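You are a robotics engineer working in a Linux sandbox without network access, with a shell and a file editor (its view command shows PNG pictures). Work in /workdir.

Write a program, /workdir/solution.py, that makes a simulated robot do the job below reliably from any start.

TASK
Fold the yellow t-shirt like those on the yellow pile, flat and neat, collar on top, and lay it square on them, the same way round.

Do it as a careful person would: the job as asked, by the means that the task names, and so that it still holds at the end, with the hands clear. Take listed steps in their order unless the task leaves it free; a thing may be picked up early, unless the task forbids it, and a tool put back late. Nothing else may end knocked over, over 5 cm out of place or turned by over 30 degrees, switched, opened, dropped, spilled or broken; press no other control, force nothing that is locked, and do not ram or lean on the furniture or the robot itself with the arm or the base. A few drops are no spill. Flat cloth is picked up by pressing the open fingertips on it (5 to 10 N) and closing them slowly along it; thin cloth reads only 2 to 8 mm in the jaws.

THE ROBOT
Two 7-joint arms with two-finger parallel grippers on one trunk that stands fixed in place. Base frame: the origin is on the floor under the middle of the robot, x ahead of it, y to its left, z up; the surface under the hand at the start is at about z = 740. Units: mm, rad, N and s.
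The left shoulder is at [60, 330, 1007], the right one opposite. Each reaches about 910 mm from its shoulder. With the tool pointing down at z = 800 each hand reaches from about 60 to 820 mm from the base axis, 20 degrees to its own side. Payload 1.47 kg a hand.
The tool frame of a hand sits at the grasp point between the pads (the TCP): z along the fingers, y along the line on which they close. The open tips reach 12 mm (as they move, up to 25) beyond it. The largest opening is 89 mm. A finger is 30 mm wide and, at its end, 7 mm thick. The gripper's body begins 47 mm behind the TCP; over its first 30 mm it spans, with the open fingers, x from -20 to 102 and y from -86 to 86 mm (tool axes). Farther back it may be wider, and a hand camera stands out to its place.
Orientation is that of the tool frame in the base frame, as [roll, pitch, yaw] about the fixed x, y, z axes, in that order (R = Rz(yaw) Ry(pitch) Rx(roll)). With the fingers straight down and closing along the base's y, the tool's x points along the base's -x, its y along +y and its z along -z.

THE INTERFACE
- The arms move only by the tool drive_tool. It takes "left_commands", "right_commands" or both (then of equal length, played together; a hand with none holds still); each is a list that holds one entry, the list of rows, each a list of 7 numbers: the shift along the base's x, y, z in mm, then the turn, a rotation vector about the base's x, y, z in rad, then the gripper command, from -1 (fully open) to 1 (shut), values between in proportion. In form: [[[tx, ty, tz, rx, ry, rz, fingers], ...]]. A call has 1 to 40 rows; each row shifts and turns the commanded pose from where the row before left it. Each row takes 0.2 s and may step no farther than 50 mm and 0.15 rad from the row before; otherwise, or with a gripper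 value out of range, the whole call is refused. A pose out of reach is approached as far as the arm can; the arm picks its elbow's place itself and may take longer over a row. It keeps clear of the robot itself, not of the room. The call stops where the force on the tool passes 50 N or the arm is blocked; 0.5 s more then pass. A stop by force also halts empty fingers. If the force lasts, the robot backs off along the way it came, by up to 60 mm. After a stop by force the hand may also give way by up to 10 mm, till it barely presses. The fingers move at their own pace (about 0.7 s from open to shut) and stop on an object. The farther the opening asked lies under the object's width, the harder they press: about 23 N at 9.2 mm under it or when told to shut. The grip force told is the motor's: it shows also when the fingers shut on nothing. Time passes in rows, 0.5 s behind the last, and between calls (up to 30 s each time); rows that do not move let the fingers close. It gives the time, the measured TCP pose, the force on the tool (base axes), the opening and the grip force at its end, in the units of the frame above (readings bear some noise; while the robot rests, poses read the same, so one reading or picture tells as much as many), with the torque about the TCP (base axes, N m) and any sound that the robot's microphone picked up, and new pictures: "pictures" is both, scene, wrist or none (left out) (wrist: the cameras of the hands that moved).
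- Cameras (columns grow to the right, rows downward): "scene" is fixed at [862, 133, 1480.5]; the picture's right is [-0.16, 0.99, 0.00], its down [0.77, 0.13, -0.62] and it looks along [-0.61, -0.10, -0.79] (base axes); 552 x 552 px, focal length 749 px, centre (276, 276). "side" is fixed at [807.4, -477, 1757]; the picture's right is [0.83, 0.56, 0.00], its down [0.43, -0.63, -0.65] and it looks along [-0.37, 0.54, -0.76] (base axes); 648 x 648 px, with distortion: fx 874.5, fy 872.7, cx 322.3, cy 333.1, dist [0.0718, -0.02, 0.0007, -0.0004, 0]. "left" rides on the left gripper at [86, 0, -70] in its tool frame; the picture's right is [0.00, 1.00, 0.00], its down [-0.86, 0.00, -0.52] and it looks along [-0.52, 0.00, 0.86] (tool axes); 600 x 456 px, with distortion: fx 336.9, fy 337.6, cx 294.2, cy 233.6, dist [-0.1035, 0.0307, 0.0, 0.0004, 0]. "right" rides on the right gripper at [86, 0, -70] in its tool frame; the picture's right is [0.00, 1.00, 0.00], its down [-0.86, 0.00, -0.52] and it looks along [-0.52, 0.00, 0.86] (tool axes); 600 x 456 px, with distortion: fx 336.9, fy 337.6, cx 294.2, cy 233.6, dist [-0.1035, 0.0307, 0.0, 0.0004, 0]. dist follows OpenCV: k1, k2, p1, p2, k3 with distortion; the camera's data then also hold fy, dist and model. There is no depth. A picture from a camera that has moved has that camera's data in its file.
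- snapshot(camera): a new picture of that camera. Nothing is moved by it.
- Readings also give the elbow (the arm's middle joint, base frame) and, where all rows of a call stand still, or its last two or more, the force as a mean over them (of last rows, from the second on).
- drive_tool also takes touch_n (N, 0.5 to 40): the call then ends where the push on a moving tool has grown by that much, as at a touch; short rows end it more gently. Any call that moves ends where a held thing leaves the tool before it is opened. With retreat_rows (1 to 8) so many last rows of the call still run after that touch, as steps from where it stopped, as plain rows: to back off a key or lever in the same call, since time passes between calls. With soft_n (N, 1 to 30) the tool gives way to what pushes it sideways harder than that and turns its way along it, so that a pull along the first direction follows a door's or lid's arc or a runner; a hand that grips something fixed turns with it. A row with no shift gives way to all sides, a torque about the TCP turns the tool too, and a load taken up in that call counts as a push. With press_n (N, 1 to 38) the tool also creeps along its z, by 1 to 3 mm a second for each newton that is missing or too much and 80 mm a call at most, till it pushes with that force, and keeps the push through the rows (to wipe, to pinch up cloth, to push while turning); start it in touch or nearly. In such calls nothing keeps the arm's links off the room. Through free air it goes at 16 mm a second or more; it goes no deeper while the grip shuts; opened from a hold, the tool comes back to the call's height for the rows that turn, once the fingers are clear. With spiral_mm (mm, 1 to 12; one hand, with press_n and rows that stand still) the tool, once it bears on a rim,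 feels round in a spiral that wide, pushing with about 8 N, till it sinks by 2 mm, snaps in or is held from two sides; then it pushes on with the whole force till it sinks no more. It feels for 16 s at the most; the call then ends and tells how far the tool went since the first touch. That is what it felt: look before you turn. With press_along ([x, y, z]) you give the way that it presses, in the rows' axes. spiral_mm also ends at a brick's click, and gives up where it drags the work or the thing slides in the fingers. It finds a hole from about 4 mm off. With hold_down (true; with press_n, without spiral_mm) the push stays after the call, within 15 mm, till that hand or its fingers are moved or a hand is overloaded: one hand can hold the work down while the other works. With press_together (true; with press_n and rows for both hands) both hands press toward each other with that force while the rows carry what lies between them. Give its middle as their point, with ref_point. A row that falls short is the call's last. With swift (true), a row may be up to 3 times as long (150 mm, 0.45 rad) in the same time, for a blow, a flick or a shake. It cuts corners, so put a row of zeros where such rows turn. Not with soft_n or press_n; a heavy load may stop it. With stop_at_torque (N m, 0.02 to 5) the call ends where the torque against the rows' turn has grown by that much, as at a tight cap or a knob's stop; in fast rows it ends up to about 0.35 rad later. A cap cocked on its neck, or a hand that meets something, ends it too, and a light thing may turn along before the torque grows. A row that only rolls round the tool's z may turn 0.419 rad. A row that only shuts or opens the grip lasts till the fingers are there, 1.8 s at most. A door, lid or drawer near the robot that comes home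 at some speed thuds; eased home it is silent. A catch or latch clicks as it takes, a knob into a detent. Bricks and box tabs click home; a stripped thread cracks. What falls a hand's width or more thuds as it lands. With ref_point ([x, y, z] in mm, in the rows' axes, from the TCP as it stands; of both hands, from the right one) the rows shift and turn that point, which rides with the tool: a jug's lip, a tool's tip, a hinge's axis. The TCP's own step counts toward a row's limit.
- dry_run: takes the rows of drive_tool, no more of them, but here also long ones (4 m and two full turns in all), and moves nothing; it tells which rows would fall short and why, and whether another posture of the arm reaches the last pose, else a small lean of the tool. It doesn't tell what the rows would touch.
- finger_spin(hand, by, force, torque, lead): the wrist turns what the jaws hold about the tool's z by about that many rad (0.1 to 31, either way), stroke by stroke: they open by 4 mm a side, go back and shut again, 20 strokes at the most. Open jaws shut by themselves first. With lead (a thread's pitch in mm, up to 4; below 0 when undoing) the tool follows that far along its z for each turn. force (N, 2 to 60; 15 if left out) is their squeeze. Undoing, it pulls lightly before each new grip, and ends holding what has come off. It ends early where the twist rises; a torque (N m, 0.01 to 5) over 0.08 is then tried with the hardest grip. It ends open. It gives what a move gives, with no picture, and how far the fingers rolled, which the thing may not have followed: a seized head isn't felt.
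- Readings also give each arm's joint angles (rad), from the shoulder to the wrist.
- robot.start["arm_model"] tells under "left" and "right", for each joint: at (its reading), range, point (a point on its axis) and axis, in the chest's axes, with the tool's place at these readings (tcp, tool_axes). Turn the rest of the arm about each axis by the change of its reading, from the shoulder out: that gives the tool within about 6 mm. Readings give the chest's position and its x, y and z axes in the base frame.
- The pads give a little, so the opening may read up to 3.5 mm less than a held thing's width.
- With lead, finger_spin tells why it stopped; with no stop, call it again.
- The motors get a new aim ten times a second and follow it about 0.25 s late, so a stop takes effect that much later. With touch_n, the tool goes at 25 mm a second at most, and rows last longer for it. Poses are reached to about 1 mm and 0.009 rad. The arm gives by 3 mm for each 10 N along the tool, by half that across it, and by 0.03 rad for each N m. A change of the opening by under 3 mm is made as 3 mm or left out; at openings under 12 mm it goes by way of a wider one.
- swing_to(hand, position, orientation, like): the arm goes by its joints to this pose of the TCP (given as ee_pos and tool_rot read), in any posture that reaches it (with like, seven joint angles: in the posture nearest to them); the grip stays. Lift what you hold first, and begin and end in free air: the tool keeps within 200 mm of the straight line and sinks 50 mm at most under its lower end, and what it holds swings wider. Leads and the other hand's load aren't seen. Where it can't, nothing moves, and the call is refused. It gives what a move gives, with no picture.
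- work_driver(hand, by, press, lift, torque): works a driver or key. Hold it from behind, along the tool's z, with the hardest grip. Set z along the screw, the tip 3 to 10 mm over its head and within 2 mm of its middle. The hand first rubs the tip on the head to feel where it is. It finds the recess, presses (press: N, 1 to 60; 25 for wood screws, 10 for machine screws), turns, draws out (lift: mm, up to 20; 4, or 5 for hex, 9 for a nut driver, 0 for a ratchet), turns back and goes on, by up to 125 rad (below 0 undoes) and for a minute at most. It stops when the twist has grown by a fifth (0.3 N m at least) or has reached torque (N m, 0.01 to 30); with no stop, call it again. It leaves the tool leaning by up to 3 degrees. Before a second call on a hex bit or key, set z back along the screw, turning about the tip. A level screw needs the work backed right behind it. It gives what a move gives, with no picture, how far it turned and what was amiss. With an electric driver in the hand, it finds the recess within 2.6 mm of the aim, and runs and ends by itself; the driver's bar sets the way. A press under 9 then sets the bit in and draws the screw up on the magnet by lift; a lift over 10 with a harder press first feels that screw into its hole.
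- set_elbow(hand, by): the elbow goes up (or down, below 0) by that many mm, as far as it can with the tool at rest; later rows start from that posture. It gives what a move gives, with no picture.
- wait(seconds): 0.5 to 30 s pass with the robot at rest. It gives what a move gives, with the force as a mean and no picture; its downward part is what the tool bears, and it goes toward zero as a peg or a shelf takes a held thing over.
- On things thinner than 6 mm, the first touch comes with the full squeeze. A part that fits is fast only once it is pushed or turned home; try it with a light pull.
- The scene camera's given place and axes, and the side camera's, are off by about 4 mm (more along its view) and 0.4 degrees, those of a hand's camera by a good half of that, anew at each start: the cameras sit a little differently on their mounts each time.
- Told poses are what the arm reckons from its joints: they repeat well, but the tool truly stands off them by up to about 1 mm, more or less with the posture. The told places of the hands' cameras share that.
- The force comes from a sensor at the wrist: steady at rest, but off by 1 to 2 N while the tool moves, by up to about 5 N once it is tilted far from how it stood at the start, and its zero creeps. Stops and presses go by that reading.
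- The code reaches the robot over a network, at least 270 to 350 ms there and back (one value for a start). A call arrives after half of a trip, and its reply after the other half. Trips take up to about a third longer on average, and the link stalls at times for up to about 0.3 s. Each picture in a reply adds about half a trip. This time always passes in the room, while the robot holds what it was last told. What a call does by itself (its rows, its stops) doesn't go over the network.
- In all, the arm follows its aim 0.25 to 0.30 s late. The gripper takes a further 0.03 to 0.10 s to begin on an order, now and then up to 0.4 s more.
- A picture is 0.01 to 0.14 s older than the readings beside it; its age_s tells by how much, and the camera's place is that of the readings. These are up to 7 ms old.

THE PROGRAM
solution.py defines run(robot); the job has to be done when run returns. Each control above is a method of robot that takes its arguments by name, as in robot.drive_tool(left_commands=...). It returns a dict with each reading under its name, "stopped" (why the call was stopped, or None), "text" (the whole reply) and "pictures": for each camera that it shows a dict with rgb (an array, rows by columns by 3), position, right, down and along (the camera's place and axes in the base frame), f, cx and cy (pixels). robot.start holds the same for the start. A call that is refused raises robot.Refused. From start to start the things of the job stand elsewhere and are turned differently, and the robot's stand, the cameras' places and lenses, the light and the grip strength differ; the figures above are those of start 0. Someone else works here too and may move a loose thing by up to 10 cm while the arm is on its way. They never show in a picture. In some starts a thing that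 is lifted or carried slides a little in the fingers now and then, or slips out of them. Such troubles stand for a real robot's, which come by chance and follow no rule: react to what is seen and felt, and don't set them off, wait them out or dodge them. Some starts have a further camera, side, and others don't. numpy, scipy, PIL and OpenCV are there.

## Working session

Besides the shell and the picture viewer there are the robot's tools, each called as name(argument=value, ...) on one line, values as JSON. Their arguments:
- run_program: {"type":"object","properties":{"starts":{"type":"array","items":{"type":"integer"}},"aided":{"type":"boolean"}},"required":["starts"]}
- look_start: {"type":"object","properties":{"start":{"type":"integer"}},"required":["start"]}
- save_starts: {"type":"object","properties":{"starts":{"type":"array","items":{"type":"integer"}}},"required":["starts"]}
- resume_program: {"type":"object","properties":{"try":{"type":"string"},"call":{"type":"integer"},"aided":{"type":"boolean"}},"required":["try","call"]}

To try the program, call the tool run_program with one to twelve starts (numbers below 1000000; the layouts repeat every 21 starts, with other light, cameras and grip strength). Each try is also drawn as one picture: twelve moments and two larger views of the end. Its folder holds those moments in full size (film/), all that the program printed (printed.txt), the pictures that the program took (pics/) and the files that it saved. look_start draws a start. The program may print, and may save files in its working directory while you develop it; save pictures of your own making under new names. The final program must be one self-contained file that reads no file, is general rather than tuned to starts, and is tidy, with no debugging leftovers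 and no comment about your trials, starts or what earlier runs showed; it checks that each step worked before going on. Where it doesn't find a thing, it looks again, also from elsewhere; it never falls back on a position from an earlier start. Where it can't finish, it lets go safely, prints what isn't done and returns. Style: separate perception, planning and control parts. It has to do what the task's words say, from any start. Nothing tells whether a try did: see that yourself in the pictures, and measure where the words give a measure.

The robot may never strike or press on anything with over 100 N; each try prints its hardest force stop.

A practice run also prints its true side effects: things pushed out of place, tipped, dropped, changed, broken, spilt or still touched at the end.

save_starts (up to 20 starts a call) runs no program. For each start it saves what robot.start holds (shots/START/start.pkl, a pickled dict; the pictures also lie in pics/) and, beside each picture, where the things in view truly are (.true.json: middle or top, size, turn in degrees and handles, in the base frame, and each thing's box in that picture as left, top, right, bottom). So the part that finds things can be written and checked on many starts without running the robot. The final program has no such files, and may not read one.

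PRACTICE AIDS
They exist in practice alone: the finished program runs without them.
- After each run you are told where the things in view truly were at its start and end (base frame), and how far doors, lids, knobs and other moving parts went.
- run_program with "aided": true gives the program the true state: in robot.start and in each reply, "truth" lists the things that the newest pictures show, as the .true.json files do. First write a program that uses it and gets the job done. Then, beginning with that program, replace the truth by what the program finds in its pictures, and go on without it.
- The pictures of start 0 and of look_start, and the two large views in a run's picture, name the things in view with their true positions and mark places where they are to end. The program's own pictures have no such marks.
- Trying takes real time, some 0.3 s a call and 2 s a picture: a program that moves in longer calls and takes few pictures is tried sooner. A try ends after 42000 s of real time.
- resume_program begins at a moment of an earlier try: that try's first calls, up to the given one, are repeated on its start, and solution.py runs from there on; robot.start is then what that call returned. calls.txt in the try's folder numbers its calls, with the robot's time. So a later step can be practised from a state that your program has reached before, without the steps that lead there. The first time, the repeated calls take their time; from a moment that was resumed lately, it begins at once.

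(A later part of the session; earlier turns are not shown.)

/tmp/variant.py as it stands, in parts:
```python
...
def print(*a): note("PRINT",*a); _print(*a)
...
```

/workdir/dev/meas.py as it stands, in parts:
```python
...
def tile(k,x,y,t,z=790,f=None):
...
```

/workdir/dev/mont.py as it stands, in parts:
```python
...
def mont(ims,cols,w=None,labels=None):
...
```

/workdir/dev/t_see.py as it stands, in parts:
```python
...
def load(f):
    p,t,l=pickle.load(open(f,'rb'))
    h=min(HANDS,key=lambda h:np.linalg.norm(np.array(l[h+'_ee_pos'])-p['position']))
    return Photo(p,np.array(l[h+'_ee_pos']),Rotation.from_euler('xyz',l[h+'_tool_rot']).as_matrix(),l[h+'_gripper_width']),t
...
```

View /workdir/view/a.png

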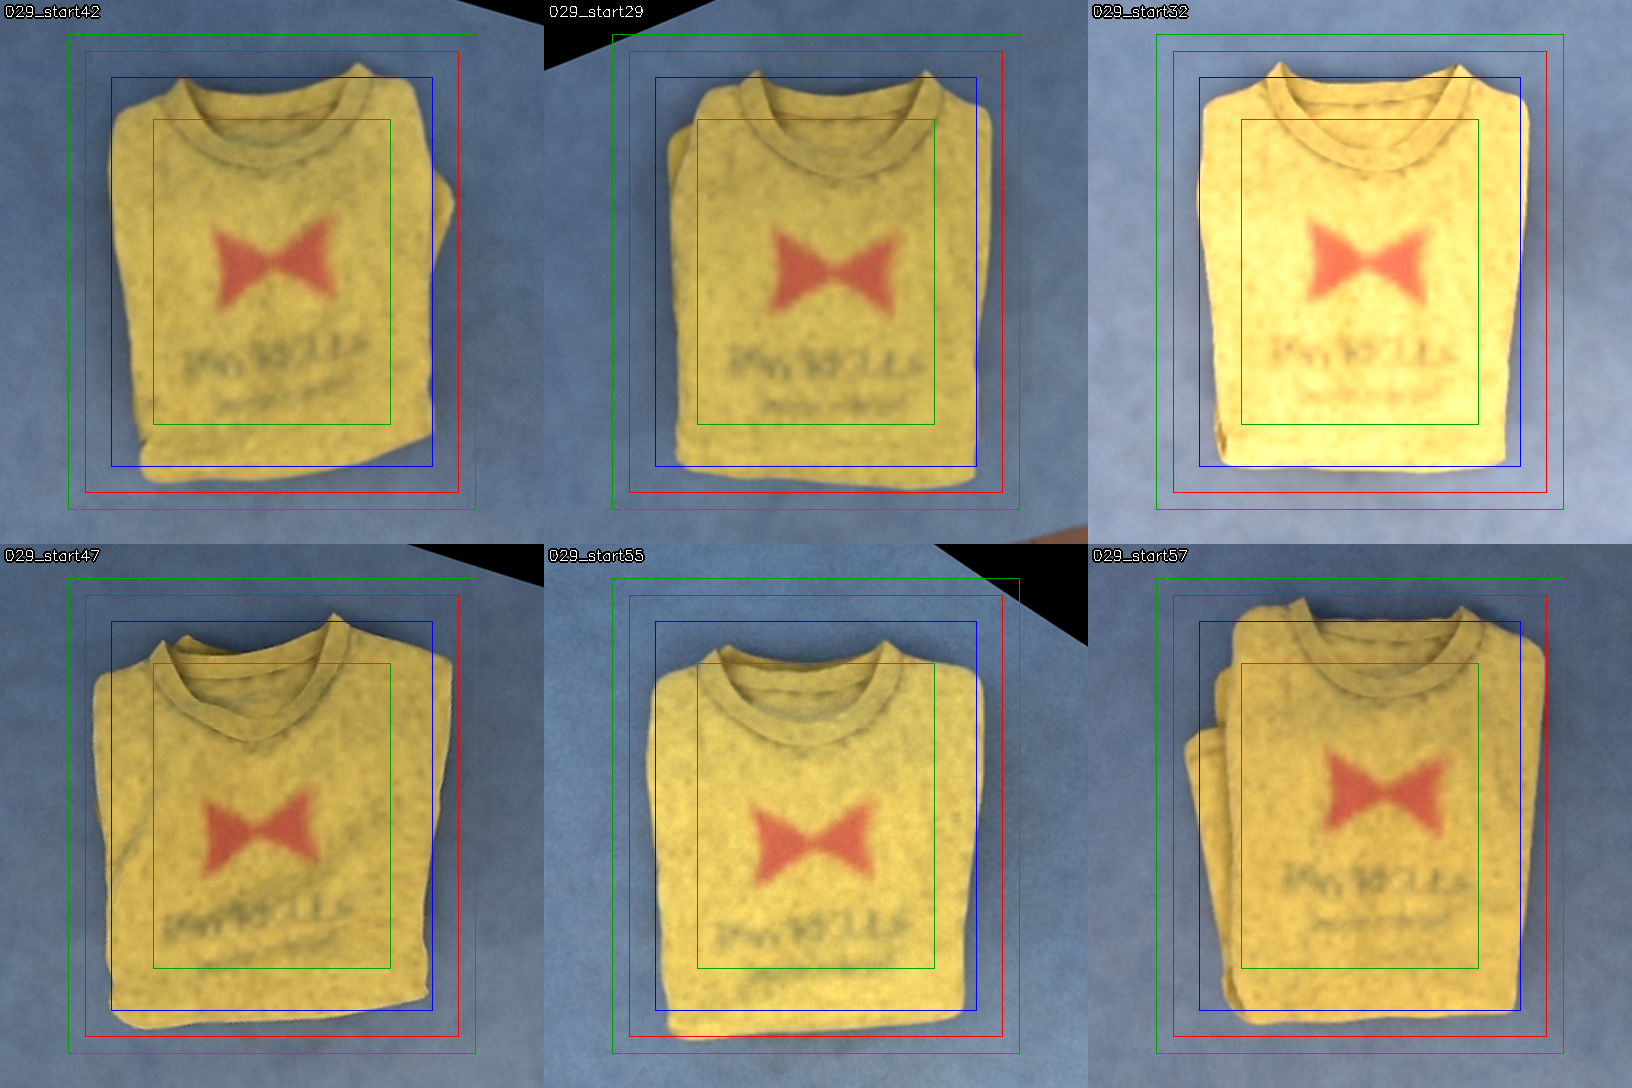

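```bash
cd /workdir && sed -n 1,42p solution.py && sed -n 148,295p solution.py && sed -n 1388,1450p solution.py && sed -n 1505,1542p solution.py && tail -8 runs/028_start75/calls.txt | cut -c1-300; nproc; ls shots | tr '\n' ' '
```

```text
"""Spread the crumpled t-shirt, fold it like those on the pile and lay it on them.

Points on the table are complex numbers, x + iy in the base frame, in mm.
A shirt's own frame has u across it and v towards its collar, written u + iv.
"""
import time
from contextlib import suppress
from dataclasses import dataclass, replace
from itertools import permutations, product

import cv2
import numpy as np
from scipy import ndimage
from scipy.spatial import cKDTree
from scipy.spatial.distance import cdist
from scipy.spatial.transform import Rotation

HANDS = ("left", "right")
TABLE_Z = 740.0

# Right half of the flat shirt's outline, from the middle of the neck to the middle of the hem.
HALF_SHIRT = np.array([-13j, 15 - 12j, 30 - 9j, 40 - 5.5j, 49 - 0.5j, 54, 58 - 2.5j, 64 - 8j, 72 - 12.5j, 90 - 20j,
                       115 - 32j, 140 - 45j, 170 - 63j, 200 - 86j, 242 - 131j, 190 - 197j, 160 - 168j, 158 - 426j, -429j])
SHIRT_LENGTH = 430.0
HEM_HALF = 158.0

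# A folded shirt of the pile, about its middle, and the red bow printed on it.
PILE_HALF = 92 + 112j
BOW_PLACE = -5.0 - 11.0j
BOW_AREA = 1450.0
LETTERING = (np.arange(-25, 16, 2)[:, None] + 1j * np.arange(-67, -58, 2)).ravel()  # its boldest part
PILE_HEIGHT = 41.0

# The side folds run inward towards the hem, as narrow flaps would spring open while the folded shirt hangs.
FOLD_START, FOLD_TAPER = 94 - 20j, 0.044
# The folded shirt as it lies on the table. It gets longer by the cloth that is pinched up at its spine.
PACKET_LENGTH, PACKET_HEIGHT = 210.0, 33.0

WIDE_OPEN = 89.0
FINGERTIP = 24.4  # how far nearly shut fingers reach beyond the TCP


# Perception
# ======================================================================================

CELL = 2.0
MAP_CORNER = 100 - 1000j
MAP_SHAPE = (550, 1000)
MAP = MAP_CORNER + CELL * (np.arange(MAP_SHAPE[0])[:, None] + 1j * np.arange(MAP_SHAPE[1]))
STEP = 2.0  # spacing of the points of an outline
HEAP_AREA = 70000.0  # an outline round less cloth than this tells nothing of its parts
SIDE_ROOM = 220.0  # free room over the next table, beyond the right end of this one

PILE_RIM = resampled(np.append(box(PILE_HALF), PILE_HALF), 4)
HALF_SHAPE = resampled(HALF_SHIRT, STEP)
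COLLAR_SHAPE = both_halves(HALF_SHAPE[:43])
# Shapes by which the neck is found, each with the length of edge that is gathered up on either side of its middle.
COLLAR_SHAPES = [(both_halves(HALF_SHAPE[lost:43 + lost // 2] - HALF_SHAPE[lost].real), STEP * lost) for lost in (0, 4, 8)]
SHOULDER_SHAPES = [(HALF_SHAPE[12:185], 0.0), (mirrored(HALF_SHAPE[184:11:-1]), 0.0)]
# Places that the cloth covers below a true collar, and all down one side of a trunk that lies open.
CHEST = both_halves(np.array([-190j, 50 - 170j, 60 - 110j, 55 - 60j]))
TRUNK_SIDE = np.array([-15j, 50 - 3j, 90 - 21j, 120 - 38j, 138 - 80j, 142 - 170j, 140 - 250j, 138 - 330j, 130 - 395j])


def cells(z):
    """Row and column of the map for points on the table."""
    z = (z - MAP_CORNER) / CELL
    return (np.clip(np.rint(np.real(z)).astype(int), 0, MAP_SHAPE[0] - 1),
            np.clip(np.rint(np.imag(z)).astype(int), 0, MAP_SHAPE[1] - 1))


def hull_mask(points):
    mask = np.zeros(MAP_SHAPE, np.uint8)
    corners = np.stack(cells(points)[::-1], -1).astype(np.int32)
    return cv2.fillConvexPoly(mask, cv2.convexHull(corners), 1) > 0


def morphed(mask, operation, size):
    shape = cv2.getStructuringElement(cv2.MORPH_ELLIPSE, (size, size))
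    return cv2.morphologyEx(mask.astype(np.uint8), operation, shape) > 0


def depth_in(mask):
    """How far each cell lies inside the mask, in mm; below zero outside it."""
    inner = cv2.distanceTransform(mask.astype(np.uint8), cv2.DIST_L2, 5)
    outer = cv2.distanceTransform((~mask).astype(np.uint8), cv2.DIST_L2, 5)
    return CELL * np.where(mask, inner - 0.5, 0.5 - outer)


def smoothed(values, mask, width):
    """A blur of the values that takes in only those within the mask."""
    weights = np.maximum(cv2.GaussianBlur(1.0 * mask, (0, 0), width), 1e-3)
    return mask * cv2.GaussianBlur(values * mask, (0, 0), width) / weights


def blobs(mask, least_area):
    """Connected parts of a mask, the largest first."""
    _, labels, stats, _ = cv2.connectedComponentsWithStats(mask.astype(np.uint8))
    areas = stats[1:, cv2.CC_STAT_AREA] * CELL ** 2
    return [labels == i + 1 for i in np.argsort(-areas) if areas[i] >= least_area]


class Photo:
    """A hand camera's picture, which can be laid out on the map at any height over the table."""

    def __init__(self, picture, tcp, axes, opening):
        self.picture = picture
        self.eye = np.asarray(picture["position"], float)
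        self.rgb = cv2.GaussianBlur(picture["rgb"].astype(np.float32), (0, 0), 0.7)
        self.clear = np.ones(self.rgb.shape[:2], np.uint8)
        tip = finger_reach(opening) + 3
        for side in (-1, 1):
            finger = [(x, side * (opening / 2 + y), z) for x in (-18, 18)
                      for y, z in ((-4, tip), (12, tip), (-4, -55), (48, -55), (48, -30))]
            outline = cv2.convexHull(self.pixels(tcp + np.array(finger) @ axes.T).astype(np.int32))
            cv2.fillConvexPoly(self.clear, outline, 0)

    def pixels(self, points):
        p = self.picture
        ray = points - self.eye
        depth = np.maximum(ray @ p["along"], 1.0)
        x = np.clip(ray @ p["right"] / depth, -1.4, 1.4)
        y = np.clip(ray @ p["down"] / depth, -1.4, 1.4)
        k1, k2, p1, p2, k3 = p.get("dist", np.zeros(5))
        r2 = x * x + y * y
        gain = 1 + r2 * (k1 + r2 * (k2 + r2 * k3))
        column = p["f"] * (x * gain + 2 * p1 * x * y + p2 * (r2 + 2 * x * x)) + p["cx"]
        row = p.get("fy", p["f"]) * (y * gain + p1 * (r2 + 2 * y * y) + 2 * p2 * x * y) + p["cy"]
        return np.stack([column, row], -1).astype(np.float32)

    def top_view(self, height):
        at = self.pixels(in_space(MAP, height))
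        return TopView(cv2.remap(self.rgb, at, None, cv2.INTER_LINEAR, borderMode=cv2.BORDER_REPLICATE),
                       cv2.remap(self.clear, at, None, cv2.INTER_NEAREST) > 0)

    def hidden_by(self, corners, height):
        """The part of the table that a block with these corners covers or hides."""
        foot = self.eye[0] + 1j * self.eye[1]
        above = self.eye[2] - TABLE_Z
        return hull_mask(np.concatenate([corners, foot + (corners - foot) * above / (above - height)]))


class TopView:
    """Colours on the map, sorted into yellow cloth, red print and blue table."""

    def __init__(self, rgb, seen):
        self.rgb, self.seen = rgb, seen
        r, g, b = np.moveaxis(rgb, -1, 0) + 1.0
        self.warmth = (r - b) / (r + b)
        warm = seen & (self.warmth > 0.15) & (r > 45)
        green = g / r
        yellowish = warm & (green > 0.72) & (green < 1.1)
        usual = min(np.median(green[yellowish]), 0.88) if yellowish.sum() > 2000 else 0.85
        self.yellow = warm & (green > 0.82 * usual) & (green < 1.1)
        self.red = warm & (green < 0.74 * usual)
        self.blue = seen & (self.warmth < -0.05) & (b > g) & (b > 45)

    def brightness(self):
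        """The logarithm of the brightness, as compared with that of the cloth."""
        total = self.rgb.sum(-1) + 1
        return np.log(total / (np.median(total[self.yellow]) if self.yellow.any() else 1))

    def lettering(self, frame):
        """How clearly grey letters show where a folded shirt in this frame has them."""
        at = cells(frame.world(LETTERING))
        r, g, b = self.rgb[at].T
        return np.std(np.log(np.maximum(r + g - 2 * b, 1))) - 2 * self.warmth[at].mean()


class Table:
    """The part of the table top that has been seen so far."""

    def __init__(self):
        self.top = np.zeros(MAP_SHAPE, bool)
        self.margins = np.zeros(MAP_SHAPE)
        self.front = 0.0
        self.walls = -500.0, 500.0  # as far as is known, the room may end there

    def add(self, view):
        for part in blobs(morphed(view.blue, cv2.MORPH_OPEN, 11), 60000)[:1]:
            self.top = hull_mask(MAP[morphed(self.top | part, cv2.MORPH_GRADIENT, 3) & (self.top | part)])
            self.margins = depth_in(self.top)
            points = MAP[self.top]
            self.front = points.real.min()
            self.walls = min(points.imag.min() - SIDE_ROOM, self.walls[0]), max(points.imag.max(), self.walls[1])

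    def off_walls(self, points):
        return np.minimum(np.imag(points) - self.walls[0], self.walls[1] - np.imag(points))

    def margin(self, points):

    # ---- looking

    def photo_of(self, target, height=LOOK_HEIGHT):
        """A picture from above; the other hand keeps out of the way."""
        hand = looking_hand(self.table, target, height)
        self.arms.travel({h: look_pose(h, target, height) if h == hand else rest_pose(h) for h in HANDS}, WIDE_OPEN)
        self.arms.drive({hand: [np.zeros(6)]})
        photo = self.arms.photo(hand)
        self.table.add(photo.top_view(0))
        return photo

    def survey(self):
        """Find the table and the pile, and roughly the shirt."""
        for hand in HANDS:
            self.arms.swing(hand, look_pose(hand, 540 + 0.88j * SHOULDERS[hand].imag, LOOK_HEIGHT))
        photos = [self.arms.photo(hand) for hand in HANDS]
        for photo in photos:
            self.table.add(photo.top_view(0))
        for target in (720 - 400j, 720 + 0j, 720 + 400j, 450 - 550j, 450 + 550j, 400 + 0j):
            piles = [pile for photo in photos for pile in find_piles(photo, self.table)]
            if piles:
                break
            photos.append(self.photo_of(target))
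        else:
            raise Setback("the pile is not to be seen")
        self.plan = Planner(self.table, piles[0])
        cloth = Cloth(photos, self.table, self.plan.pile)
        self.near = cloth.middle if cloth.found else self.near

    def pile_in(self, photo):
        """The pile as this picture shows it, or None."""
        if self.top:
            seen = find_top(photo, self.table, self.plan.pile)
            return seen and Frame(seen.world(self.top.local(0)), seen.turn / self.top.turn)
        return next((pile for pile in find_piles(photo, self.table) if abs(pile.origin - self.plan.pile.origin) < 140), None)

    def find_pile(self):
        """Look at the pile again, as it may have been moved; gives False if something covers it."""
        for height in (CLOSE_HEIGHT, LOOK_HEIGHT):
            pile = self.pile_in(self.photo_of(self.plan.pile.origin, height))
            if pile is not None:
                self.plan.pile = pile
                return True
        return False

    def look(self):
        """See the whole shirt, from more places if one picture does not show all of it."""
        photos, target = [], self.near
        elsewhere = [450 + 0j, 500 + 400j, 500 - 400j, 800 + 200j, 800 - 200j]
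        while len(photos) < 6:
            photos.append(self.photo_of(target))
            self.cloth = Cloth(photos, self.table, self.plan.pile)
            if not self.cloth.found:
                target = elsewhere[(len(photos) - 1) % len(elsewhere)]
            elif len(self.cloth.unseen) >= 5:
                target = (self.cloth.unseen[len(self.cloth.unseen) // 2] + self.cloth.middle) / 2
            else:
                break
        if self.cloth.found:
            self.near = self.cloth.middle

    # ---- taking hold and letting go
        self.arms.pinch(stance, HEAP_OPEN, 25.0)
        self.passes, self.last_grips = [], []
        self.put_down(*stance, avoid)

    # ---- sliding the pile

    def slide_pile(self, wish):
        """Slide the pile to where it serves a wish clearly better; gives False if it stays."""
        home = self.home or self.plan.pile
        way = self.plan.push(wish, home, self.cloth if self.cloth.found and not self.delivered else None)
        if way is None:
            return False
        hand, push = way
        print("Sliding the pile.")
        stances = [{hand: pose} for pose in push.poses(hand, 9)]
        self.hover(stances[0], WIDE_OPEN)
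        self.home, self.plan.pile = home, push.pile(0.5)
        self.arms.push(stances)
        self.plan.pile = push.pile(1.0)
        return True

    def return_pile(self):
        """Slide the pile towards where it stood; gives True once it is there."""
        if self.home is None:
            return True
        self.find_pile()
        if self.plan.pile.is_near(self.home, 25, 0.2):
            return True
        if not self.delivered:
            self.look()
            if self.cloth.found and self.cloth.depth(Push(self.plan.pile, self.home).swept()).max() > -20:
                self.fetch(self.cloth.inner_points(), avoid=self.home)
                return False
        slid = self.slide_pile(lambda piles: (piles.off(self.home)[0] / 15) ** 2 + (piles.off(self.home)[1] / 0.15) ** 2)
        return not slid and self.plan.pile.is_near(self.home, 45, 0.45)

    # ---- spreading

156 381.3 s set_elbow
157 382.3 s drive_tool
158 386.0 s drive_tool
159 399.4 s drive_tool
160 401.8 s drive_tool
161 405.6 s drive_tool
162 407.4 s drive_tool
163 407.7 s snapshot
2
0 1 10 11 12 13 14 15 16 17 18 19 2 3 4 5 6 7 8 9 
```

```bash
cd /workdir && for d in runs/028_*; do echo $d; grep -c Sliding $d/printed.txt; grep "Its print" $d/printed.txt; done; cat dev/mont.py; python - <<'E'
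import json,glob
for s in (2,7,3,17,18,12):
    for f in sorted(glob.glob(f'shots/{s}/pics/*.true.json')):
        j=json.load(open(f))
        print(s,f.split('/')[-1],str(j)[:600]);break
E
```

```text
runs/028_start23
0
Its print lies -8 mm across and 11 mm up from the pile's, turned by 8 degrees; 120 square mm of cloth hang over.
runs/028_start28
0
Its print lies -0 mm across and 15 mm up from the pile's, turned by 3 degrees; 0 square mm of cloth hang over.
runs/028_start45
0
Its print lies -22 mm across and 7 mm up from the pile's, turned by 9 degrees; 0 square mm of cloth hang over.
Its print lies -11 mm across and 16 mm up from the pile's, turned by 5 degrees; 56 square mm of cloth hang over.
runs/028_start59
2
Its print lies 19 mm across and 8 mm up from the pile's, turned by 4 degrees; 8 square mm of cloth hang over.
runs/028_start60
3
Its print lies -13 mm across and 10 mm up from the pile's, turned by 11 degrees; 0 square mm of cloth hang over.
Its print lies -17 mm across and -5 mm up from the pile's, turned by 13 degrees; 112 square mm of cloth hang over.
Its print lies -5 mm across and 8 mm up from the pile's, turned by 5 degrees; 140 square mm of cloth hang over.
runs/028_start75
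2
Its print lies 12 mm across and 24 mm up from the pile's, turned by -7 degrees; 0 square mm of cloth hang over.
import pickle,numpy as np,cv2,sys
def mont(ims,cols,w=None,labels=None):
    if w is None: w=max(i.shape[1] for i in ims)
    ims=[cv2.resize(i,(w,int(i.shape[0]*w/i.shape[1])),interpolation=cv2.INTER_AREA) for i in ims]
    h=max(i.shape[0] for i in ims)
    rows=(len(ims)+cols-1)//cols
    out=np.zeros((rows*h,cols*w,3),np.uint8)
    for k,i in enumerate(ims):
        i=i.copy()
        if labels: 
            cv2.putText(i,str(labels[k]),(4,16),0,0.5,(0,0,0),3);cv2.putText(i,str(labels[k]),(4,16),0,0.5,(255,255,255),1)
        out[k//cols*h:k//cols*h+i.shape[0],k%cols*w:k%cols*w+w]=i
    return out
if __name__=='__main__':
    out=sys.argv[1];cols=int(sys.argv[2]);w=int(sys.argv[3]);fs=sys.argv[4:]
    cv2.imwrite(out,mont([cv2.imread(f) for f in fs],cols,w,[f.split('/')[-1][:-4] for f in fs]))
2 000_left.true.json {'time_s': 0.0, 'things': [{'name': 'yellow school t-shirt', 'centre': [519.0, 5.0, 766.0], 'corners': [[615.0, -90.0, 747.0], [556.0, 113.0, 748.0], [408.0, 44.0, 745.0], [454.0, -72.0, 771.0]], 'top_z': 813.0, 'own_corners': [[536.0, -3.0, 741.0], [504.0, 56.0, 741.0], [483.0, 93.0, 745.0], [582.0, -71.0, 741.0]], 'lies_open': 0.24, 'neck': [522.0, 120.0, 741.0], 'box': [-19, -4, 102, 189]}, {'name': 'folded yellow t-shirt', 'centre': [520.0, -234.0, 771.0], 'size': [189.0, 229.0, 21.0], 'yaw': -65.0, 'tilt': 0, 'foot_top_z': [761.0, 782.0]}, {'name': 'folded yellow t-shirt', 'centre': [522.
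7 000_left.true.json {'time_s': 0.0, 'things': [{'name': 'yellow school t-shirt', 'centre': [425.0, 92.0, 766.0], 'corners': [[499.0, -21.0, 747.0], [485.0, 189.0, 748.0], [326.0, 153.0, 745.0], [345.0, 31.0, 771.0]], 'top_z': 813.0, 'own_corners': [[441.0, 81.0, 741.0], [422.0, 145.0, 741.0], [409.0, 185.0, 745.0], [471.0, 4.0, 741.0]], 'lies_open': 0.24, 'neck': [453.0, 203.0, 741.0], 'box': [150, 84, 347, 230]}, {'name': 'folded yellow t-shirt', 'centre': [571.0, -250.0, 771.0], 'size': [189.0, 229.0, 21.0], 'yaw': -73.0, 'tilt': 0, 'foot_top_z': [761.0, 782.0], 'box': [-19, 194, 103, 326]}, {'name': 'folded ye
3 000_left.true.json {'time_s': 0.0, 'things': [{'name': 'yellow school t-shirt', 'centre': [612.0, 36.0, 766.0], 'corners': [[687.0, 124.0, 748.0], [524.0, 113.0, 745.0], [524.0, -11.0, 771.0], [668.0, -87.0, 747.0]], 'top_z': 813.0, 'own_corners': [[626.0, 23.0, 741.0], [617.0, 89.0, 741.0], [611.0, 131.0, 745.0], [644.0, -57.0, 741.0]], 'lies_open': 0.24, 'neck': [657.0, 142.0, 741.0], 'box': [94, 203, 283, 329]}, {'name': 'folded yellow t-shirt', 'centre': [668.0, -254.0, 771.0], 'size': [189.0, 229.0, 21.0], 'yaw': -64.0, 'tilt': 0, 'foot_top_z': [761.0, 782.0], 'box': [-19, 245, 75, 364]}, {'name': 'folded y
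17 000_left.true.json {'time_s': 0.0, 'things': [{'name': 'yellow school t-shirt', 'centre': [389.0, -152.0, 766.0], 'corners': [[484.0, -247.0, 747.0], [427.0, -44.0, 748.0], [279.0, -112.0, 745.0], [323.0, -228.0, 771.0]], 'top_z': 813.0, 'own_corners': [[406.0, -160.0, 741.0], [374.0, -101.0, 741.0], [354.0, -64.0, 745.0], [452.0, -228.0, 741.0]], 'lies_open': 0.24, 'neck': [393.0, -38.0, 741.0], 'box': [-4, -10, 243, 94]}, {'name': 'folded yellow t-shirt', 'centre': [585.0, -488.0, 771.0], 'size': [189.0, 229.0, 21.0], 'yaw': -118.0, 'tilt': 0, 'foot_top_z': [761.0, 782.0]}, {'name': 'folded yellow t-shirt', 'c
18 000_left.true.json {'time_s': 0.0, 'things': [{'name': 'yellow school t-shirt', 'centre': [619.0, -165.0, 766.0], 'corners': [[696.0, -275.0, 747.0], [675.0, -66.0, 748.0], [517.0, -107.0, 745.0], [541.0, -229.0, 771.0]], 'top_z': 813.0, 'own_corners': [[635.0, -176.0, 741.0], [614.0, -112.0, 741.0], [600.0, -72.0, 745.0], [668.0, -251.0, 741.0]], 'lies_open': 0.24, 'neck': [642.0, -53.0, 741.0], 'box': [24, 188, 230, 330]}, {'name': 'folded yellow t-shirt', 'centre': [660.0, -584.0, 771.0], 'size': [189.0, 229.0, 21.0], 'yaw': -120.0, 'tilt': 0, 'foot_top_z': [761.0, 782.0]}, {'name': 'folded yellow t-shirt', '
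12 000_left.true.json {'time_s': 0.0, 'things': [{'name': 'yellow school t-shirt', 'centre': [516.0, 330.0, 766.0], 'corners': [[624.0, 249.0, 747.0], [538.0, 442.0, 748.0], [401.0, 354.0, 745.0], [462.0, 245.0, 771.0]], 'top_z': 813.0, 'own_corners': [[534.0, 325.0, 741.0], [495.0, 379.0, 741.0], [469.0, 412.0, 745.0], [589.0, 263.0, 741.0]], 'lies_open': 0.24, 'neck': [504.0, 444.0, 741.0], 'box': [131, 112, 304, 265]}, {'name': 'folded yellow t-shirt', 'centre': [594.0, 60.0, 771.0], 'size': [189.0, 229.0, 21.0], 'yaw': -78.0, 'tilt': 0, 'foot_top_z': [761.0, 782.0], 'box': [-19, 177, 117, 309]}, {'name': 'folde
```

```bash
cd /workdir && python - <<'E'
import json,glob,sys,cv2
for s in (8,13):
    j=json.load(open(sorted(glob.glob(f'shots/{s}/pics/*.true.json'))[0]))
    print(s,[(t['centre'],t.get('yaw')) for t in j['things']])
sys.path.insert(0,'dev')
from meas import *
T={'028_start23':(520,-234,-65),'028_start28':(571,-250,-73),'028_start45':(668,-254,-64),'028_start59':(585,-488,-118),'028_start60':(660,-584,-120),'028_start75':(587,64,-78)}
cv2.imwrite('view/a.png',mont([tile(k,*v) for k,v in T.items()],3,544,list(T)))
cv2.imwrite('view/b.png',mont([cv2.imread(f'runs/{k}/film.png')[600:,690:1230] for k in ('028_start45','028_start59','028_start60')],3,540))
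E
```

```text
8 [([528.0, 194.0, 766.0], None), ([523.0, -263.0, 771.0], -105.0), ([519.0, -272.0, 750.0], -107.0)]
13 [([393.0, 39.0, 766.0], None), ([519.0, -392.0, 771.0], -64.0), ([521.0, -403.0, 750.0], -66.0)]
028_start23 x -97..90 y -133..119 size 186 x 251
   L [-81. -83. -85. -87. -90. -93. -96. -96. -97. -95. -86.] 
   R [83. 81. 83. 83. 85. 87. 89. 88. 89. 85. 72.]
028_start28 x -99..96 y -122..130 size 195 x 252
   L [-89. -88. -87. -87. -91. -95. -96. -98. -90. -89. -76.] 
   R [96. 94. 91. 91. 90. 91. 93. 93. 94. 93. 90.]
028_start45 x -110..91 y -122..120 size 201 x 242
   L [ -87.  -90.  -98. -101. -101. -102. -106. -109. -110. -110.  -86.] 
   R [86. 90. 89. 88. 88. 89. 89. 90. 90. 86. 83.]
028_start59 x -74..125 y -123..113 size 199 x 236
   L [-71. -73. -72. -73. -74. -74. -74. -74. -74. -74. -66.] 
   R [102. 105. 110. 114. 117. 120. 123. 125. 124. 120. 100.]
028_start60 x -100..107 y -132..106 size 207 x 238
   L [ -75.  -77.  -79.  -84.  -91.  -98. -100.  -97.  -87.  -82.   38.] 
   R [107. 101.  99.  97.  97.  97.  99.  99.  99.  95.  83.]
028_start75 x -100..102 y -116..124 size 202 x 240
   L [-80. -86. -86. -90. -90. -93. -97. -99. -99. -96. -94.] 
   R [ 81.  86.  87.  87.  89.  91.  96.  98. 101. 102.  99.]
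```

View /workdir/view/a.png

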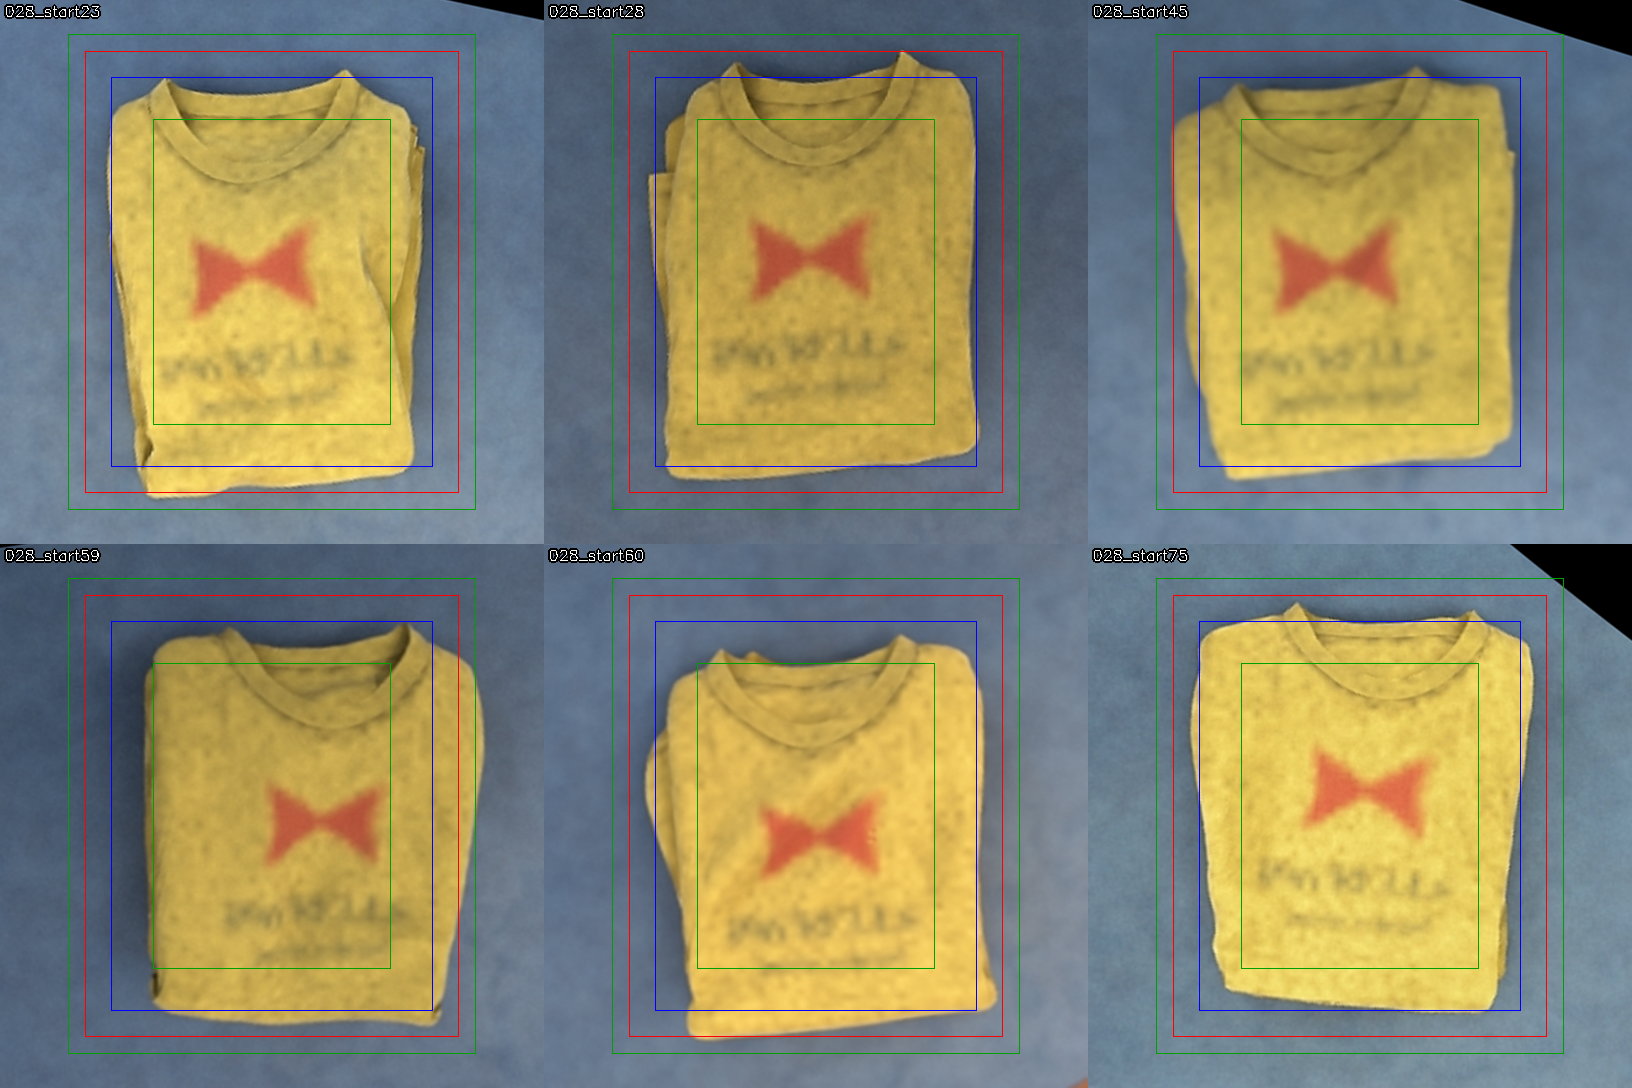

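View /workdir/view/b.png

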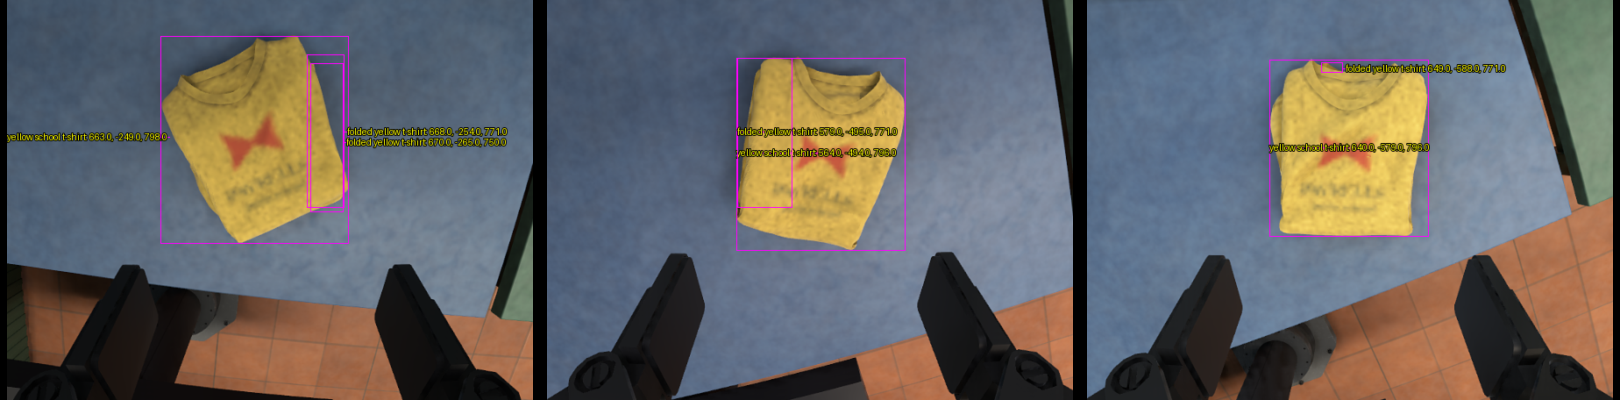

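```bash
cd /workdir && sed -n 335,380p solution.py && sed -n 416,430p solution.py && sed -n 488,582p solution.py && sed -n 744,770p solution.py && sed -n 1026,1057p solution.py && sed -n 1284,1356p solution.py && sed -n 1629,1660p solution.py
```

```text
class Form:
    """A shirt that lies square, flat or on its way to being folded."""
    frame: Frame
    length: float
    folded: tuple  # the sides (1 or -1) that are folded in

    @property
    def doubled(self):
        return self.length < 0.75 * SHIRT_LENGTH


class Cloth:
    """The loose shirt as it lies on the table, from one or more pictures."""

    def __init__(self, photos, table, pile):
        cloth, red, known, behind_pile = (np.zeros(MAP_SHAPE, bool) for _ in range(4))
        light = np.zeros(MAP_SHAPE)
        self.pile_corners = pile.world(box(PILE_HALF + 12 + 12j))
        self.on_table = table.margins > 12
        for photo in photos:
            view = photo.top_view(4.0)
            hidden = photo.hidden_by(self.pile_corners, PILE_HEIGHT)
            new = view.seen & ~hidden & ~known
            cloth |= new & view.yellow
            red |= new & view.red & self.on_table
            light[new] = view.brightness()[new]
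            known |= new
            behind_pile |= hidden
        parts = blobs(morphed(cloth & (table.margins > -40), cv2.MORPH_OPEN, 3), 6000)
        parts = [part for part in parts if table.top[part].mean() > 0.4]
        self.found = bool(parts)
        if not self.found:
            return
        self.mask = ndimage.binary_fill_holes(morphed(parts[0] | (red & hull_mask(MAP[parts[0]])), cv2.MORPH_CLOSE, 3))
        self.depths = depth_in(self.mask)
        self.area = self.mask.sum() * CELL ** 2
        self.middle = MAP[self.mask].mean()
        self.face_up = (red & self.mask).sum() * CELL ** 2 > 100
        self.unseen = MAP[morphed(self.mask, cv2.MORPH_DILATE, 5) & ~known & ~behind_pile]
        self.creases = MAP[np.abs(smoothed(light, self.depths > 6, 2) - smoothed(light, self.depths > 6, 8)) > 0.05]
        self.outline = self.traced()
        self.tree = cKDTree(pairs(self.outline))

    # ---- the outline

    def traced(self):
        return index[peaks & (bend > least_bend)]

    def edge(self, frame, side, levels):
        """How far the cloth reaches to one side of a frame at these values of v."""
        local = frame.local(self.outline)
        near = np.abs(local.imag - np.asarray(levels)[..., None]) < 3
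        return np.where(near, side * local.real, 0).max(-1)

    def end(self, frame, across):
        """The lowest v that the cloth reaches at these values of u."""
        return -self.edge(Frame(frame.origin, -1j * frame.turn), 1, across)

    # ---- the shirt's parts

    def settle(self, shape, frame):
    # ---- how far the folding has come

    def form(self, meant):
        """The shirt's form, or None if it does not lie square.

        A fold looks like a tuck under the shirt, so only the folds of the form that was meant count.
        """
        if meant is not None:
            return self.folded_form(meant.frame, meant.folded)
        forms = [self.flat_form(collar) for _, collar in self.matches(COLLAR_SHAPE, 3.8)]
        return next((form for form in forms if form is not None), None)

    def length(self, frame):
        """How far the middle of the cloth reaches below a frame's origin."""
        return -np.median(self.end(frame, np.arange(-60, 61, 15)))

    def lies_open(self, frame, side):
        """Whether one side of the trunk is spread out."""
        trunk = side * TRUNK_SIDE.real + 1j * TRUNK_SIDE.imag
        widest = self.edge(frame, side, [-280, -330, -380]).max()
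        return self.depth(frame.world(trunk)).min() > -10 and widest < HEM_HALF + 25

    def flat_form(self, collar):
        """The form of a shirt with this collar if it lies flat enough to be folded, or None."""
        hem = self.hem()
        if hem is None:
            return None
        frame = Frame(collar.origin, -1j * unit(collar.origin - np.mean(hem)))
        length = self.length(frame)
        askew = np.abs(np.angle(np.array([collar.turn, hem[0] - hem[1]]) / frame.turn)).max()
        width = sum(self.edge(frame, side, np.arange(-240, 15 - SHIRT_LENGTH, -20)) for side in (1, -1)).min()
        waviness = np.ptp(self.end(frame, np.arange(-130, 131, 10)))
        creases = frame.local(self.creases)
        creased = np.sum((np.abs(creases.real) < 125) & (creases.imag < -45) & (creases.imag > 30 - length)) * CELL ** 2
        sleeves = min(self.edge(frame, side, -100) for side in (1, -1))
        # The hem tells the shirt's place better than the collar does, which may gape or droop.
        frame = Frame(frame.world(1j * (SHIRT_LENGTH - length)), frame.turn)
        square = askew < 0.12 and waviness < 20
        full_size = -10 < length - SHIRT_LENGTH < 18 and width > 2 * HEM_HALF - 14 and sleeves > 180
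        smooth = (creased < 3000 or self.face_up) and all(self.lies_open(frame, side) for side in (1, -1))
        return Form(frame, SHIRT_LENGTH, ()) if square and full_size and smooth else None

    def folded_form(self, frame, sides):
        """The form of a shirt in this frame if each of these sides is neatly folded in or still lies open, or None."""
        length = self.length(frame)
        if abs(length - SHIRT_LENGTH) > 26 and (len(sides) < 2 or abs(length - PACKET_LENGTH) > 18):
            return None
        levels = np.linspace(-50, 30 - length, 15)
        shown = levels > -PACKET_LENGTH  # the part that ends on top
        line = FOLD_START.real + FOLD_TAPER * (levels - FOLD_START.imag)
        offs = {side: self.edge(frame, side, levels) - line for side in sides}
        folded = tuple(side for side, off in offs.items() if off[shown].min() > -23 and off.min() > -28 and off.max() < 21)
        if len(folded) == 2 and sum(offs.values())[shown].min() < -22:
            return None
        if not all(side in folded or self.lies_open(frame, side) for side in (1, -1)):
            return None
        return Form(frame, length, folded)

    def middle_line(self, form):
        """The frame that runs midway between the sides of a folded shirt."""
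        levels = np.linspace(-50, 30 - form.length, 15)
        middles = (self.edge(form.frame, 1, levels) - self.edge(form.frame, -1, levels)) / 2
        slope, offset = np.polyfit(levels, middles, 1)
        return Frame(form.frame.world(offset), form.frame.turn * np.exp(-1j * slope))

    # ---- where to take hold

    def inner_points(self):
        """Places all round the cloth, a little inside its edge."""
        index = np.arange(0, len(self.outline), max(len(self.outline) // 10, 1))
        return self.along(index) + 25 * self.inward(index)

    def corner_grip(self, frame, side, inset):
        """A place so far (u + iv) inside a lower corner, in the frame."""
        local = frame.local(self.outline)
        local = local[local.imag < local.imag.min() + 90]
        corner = local[np.argmax(side * local.real - local.imag)]
        reach = self.edge(frame, side, corner.imag + max(inset.imag, 18))
        return side * (reach - inset.real) + 1j * (self.end(frame, corner.real - side * max(inset.real, 18)) + inset.imag)

    def sleeve_grip(self, frame, side, inset):
        """A place so far inside the outer end of a sleeve's upper edge, in the frame."""
        local = frame.local(self.outline)
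        index = np.argmax(side * local.real + 0.7 * local.imag - 1e3 * ~self.on_table[cells(self.outline)])
        return frame.local(self.along(index) + inset * self.inward(index))

    def still_at(self, photo, point):
        """Whether a closer picture shows the cloth about this point where it was."""
        view = photo.top_view(4.0)
        near = (np.abs(MAP - point) < 110) & self.on_table & ~photo.hidden_by(self.pile_corners, PILE_HEIGHT)
        changed = (view.blue & (self.depths > 14)) | (view.yellow & (self.depths < -26))
        return (near & changed).sum() * CELL ** 2 < 900

# ======================================================================================
# Planning


def side_fold(side, corner, sleeve, second=False):
    """The fold of one side, held by the hem's corner and the sleeve."""
    fold = Fold(grips=np.array([corner, sleeve]), line=both_sides(FOLD_START, side)[0],
                across=-side * np.exp(-1j * side * FOLD_TAPER), layers=(16.0, 24.0), takeup=(16.0, 24.0), askew=0.55,
                stroke=STROKE)
    if second:  # a stroke far beyond the middle would push the first sleeve out again
        fold.stroke = np.clip(np.min(side * fold.goals().real) + STROKE, 0, STROKE)
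    return fold


def cross_fold(corners):
    """The fold that lays the hem on the shoulders."""
    return Fold(grips=np.array(corners), line=-1j * PACKET_LENGTH, across=1j, layers=(30.0, 30.0), takeup=(52.0, 52.0),
                askew=1.1, stroke=0.0)


# The collar is left out of the footprint, as it may stand out over the table's edge.
FOOTPRINT = both_halves(np.array([-28j, 80 - 28j, 140 - 45j, 185 - 75j, 215 - 120j, 205 - 195j, 162 - 260j, 160 - 340j,
                                  158 - 426j, 80 - 428j, -428j, 80 - 300j, -210j, 80 - 130j]))
SHOULDER_ARCS = 150, 170, 190, 210  # how far from the neck the shoulders are taken; the nearest that the table bears
USUAL_HEM, USUAL_SHOULDER, USUAL_SPINE = 140 - 413j, 130 - 55j, 62 - 198j
USUAL_FOLDS = [side_fold(1, 145 - 408j, 195 - 115j), side_fold(-1, -145 - 408j, -195 - 115j),
               cross_fold(both_sides(62 - 415j))]


    # ---- laying it on the pile

    def landing(self, grips, length):
        """Where the hands are, as (points, height), when the hanging packet meets the pile, and when it lies."""
        over = {hand: self.pile.world(-grip.real + 1j * (PILE_HALF.imag + OVERSHOOT + (grip - np.mean(grips)).imag))
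                for hand, grip in zip(HANDS, grips)}
        goals = {hand: point - 1j * self.pile.turn * length for hand, point in over.items()}
        return (over, PILE_HEIGHT + length + 10), (goals, PILE_HEIGHT + SPINE_HEIGHT)

    def descent(self, grips, length):
        (over, high), end = self.landing(grips, length)
        return glide((over, high - 25), end, 80.0)

    def delivery(self, frame, grips, length):
        """The cost and the stances of lifting the folded shirt by its spine and laying it face up on the pile.

        The stances come as the pinch, the way through the air and the way down on to the pile.
        """
        points = dict(zip(HANDS, frame.world(grips)))
        over, descent = self.landing(grips, length)[0], self.descent(grips, length)
        lifted = {hand: point + 0.6j * frame.turn * length for hand, point in points.items()}, over[1]
        lift = [(points, 40.0, 1)] + glide((points, 40.0), lifted, 250.0)
        cost, stances = self.handle(points, frame.turn, lift + glide(lifted, over) + descent, askew=0.55)
        return cost, stances[:1], stances[1:-len(descent)], stances[-len(descent):]

    # ---- sliding the pile

    def landing_cost(self, piles):
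        """How hard it is to lay the packet on the pile at these places."""
        ends = Planner(self.table, piles).landing(both_sides(USUAL_SPINE), PACKET_LENGTH)
        return np.minimum(3 * np.max([self.pair_cost(*points.values(), height) for points, height in ends], 0), UNFOLDABLE)

    # ---- handling cloth

    def pinch(self, stance, opening, thickness, shift=0j):
        """From above, press the open fingertips on the cloth and shut them, shifting the hands meanwhile."""
        self.follow([raised(stance, thickness + 45)], jaws=opening)
        self.follow([raised(stance, thickness)], 10, touch=10)
        openings = np.concatenate([np.full(PRESS_ROWS, opening), np.linspace(opening, SHUT, SHUT_ROWS + 1)[1:]])
        shifts = -np.diff(openings, prepend=opening) / opening * shift
        rises = np.diff(np.maximum.accumulate(finger_reach(openings)), prepend=finger_reach(opening))
        rows = [np.column_stack([pairs(shifts), rises, np.zeros((len(rises), 3)), command(openings)]).tolist()]
        self.jaws.update({hand: SHUT for hand in stance})
        self.reading = self.robot.drive_tool(**{hand + "_commands": rows for hand in stance},
                                             press_n=PINCH_FORCE, press_along=[0, 0, -1])
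        if self.reading["stopped"] or not all(self.holds(hand) for hand in stance):
            raise Setback("a pinch took no cloth")

    def carry(self, stances, paces):
        """Move with cloth in the fingers and make sure that it is still there."""
        self.follow(stances, paces)
        if not all(self.holds(hand) for hand in stances[0]):
            raise Setback("the cloth slipped out of the fingers")

    def release(self, stance, away, stroke):
        """Open the fingers, stroke what they held flat in the given direction and lift them."""
        half = 0.5 * PINCH_OPEN
        with suppress(Setback):
            self.follow([raised(stance, 0, away * half)], 6, jaws=PINCH_OPEN)
            onward = [raised(stance, by, away * max(stroke + on, half)) for by, on in ((2, 0), (30, 8), (HOVER, 8))]
            self.follow(onward, [12, 20, 45])
        self.lift(stance)

    def push(self, stances):
        """From above the first stance, lower the open fingers and lead them through the stances; then lift them."""
        self.follow([raised(stances[0], 70)])
        if self.follow(stances[:1], 10, touch=8) and self.pose(*stances[0]).height > 5:
            raise Setback("something lies beside the pile")
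        if self.follow(stances[1:-1], 10, touch=15):
            raise Setback("the pile does not slide")
        self.follow([stances[-1], raised(stances[-1], HOVER + 10)], [10, 30])

    def lift(self, hands):
        """Open these hands and raise them, a little towards their shoulders, until they are clear of the table's things."""
        for hand in hands:
            pose = self.pose(hand)
            if self.jaws[hand] == SHUT:
                self.jaws[hand] = PINCH_OPEN
                self.drive({hand: [np.zeros(6)]})
            if pose.height < HOVER - 10:
                clear = raised({hand: pose}, HOVER + 20 - pose.height, 25 * unit(SHOULDERS[hand] - pose.point))
                with suppress(Setback):
                    self.follow([raised({hand: pose}, 25), clear], 20)


def command(opening):
    """The gripper command for an opening."""
    return 1 - 2 * opening / WIDE_OPEN


def raised(stance, by, shift=0j):
    """A stance, which is a pose for each hand that takes part, so much higher and shifted."""
    return {hand: Pose(pose.point + shift, pose.height + by, pose.yaw, pose.lean) for hand, pose in stance.items()}


# ======================================================================================
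# The job
# ======================================================================================

LOOK_HEIGHT, CLOSE_HEIGHT = 570.0, 440.0
SPINE_INSETS = 34, 24  # from the sides, the first that the hands have room for; nearer, they may miss the flaps
ATTEMPT_STEPS = 12  # about as many as it takes to spread, fold and deliver the shirt once
MOST_SETBACKS = 9   # in a row


    # ---- folding

    def next_folds(self, form, farther):
        """The folds that may come next, with the forms that they give; the hem is taken so much farther in."""
        cloth, frame, inset = self.cloth, form.frame, self.inset()
        if len(form.folded) == 2:
            corners = [cloth.corner_grip(frame, side, inset + 15 + 1j * (inset + farther)) for side in (1, -1)]
            return [(cross_fold(corners), form)]
        return [(side_fold(side, cloth.corner_grip(frame, side, inset + 1j * (18 + farther)),
                           cloth.sleeve_grip(frame, side, inset + 3), second=bool(form.folded)),
                 replace(form, folded=form.folded + (side,))) for side in (1, -1) if side not in form.folded]

    def fold(self, form):
        """Make the next fold, the harder side first; gives False if not all that are to come are within reach."""
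        plan, frame = self.plan, form.frame
        if not form.folded and np.isinf(plan.fold(USUAL_FOLDS[-1], frame)[0] + plan.hold_cost(frame, USUAL_SPINE, 1)):
            return False
        for farther in (0, 14, 28) if form.folded else (0, 14):
            ways = [(*plan.fold(fold, frame), fold, meant) for fold, meant in self.next_folds(form, farther)]
            cost, stances, fold, meant = max(ways, key=lambda way: way[0])
            if np.isfinite(cost):
                break
        else:
            return False
        in_half, across = len(form.folded) == 2, frame.turn * fold.across
        print("Folding the shirt in half." if in_half else "Folding a side in.")
        self.take(stances[0], thickness=10.0 if in_half else 5.0, shift=across * PINCH_OPEN / 2)
        self.meant = meant
        self.arms.carry(stances[1:], 15)
        self.arms.release(stances[-1], across, fold.stroke)
        return True
```

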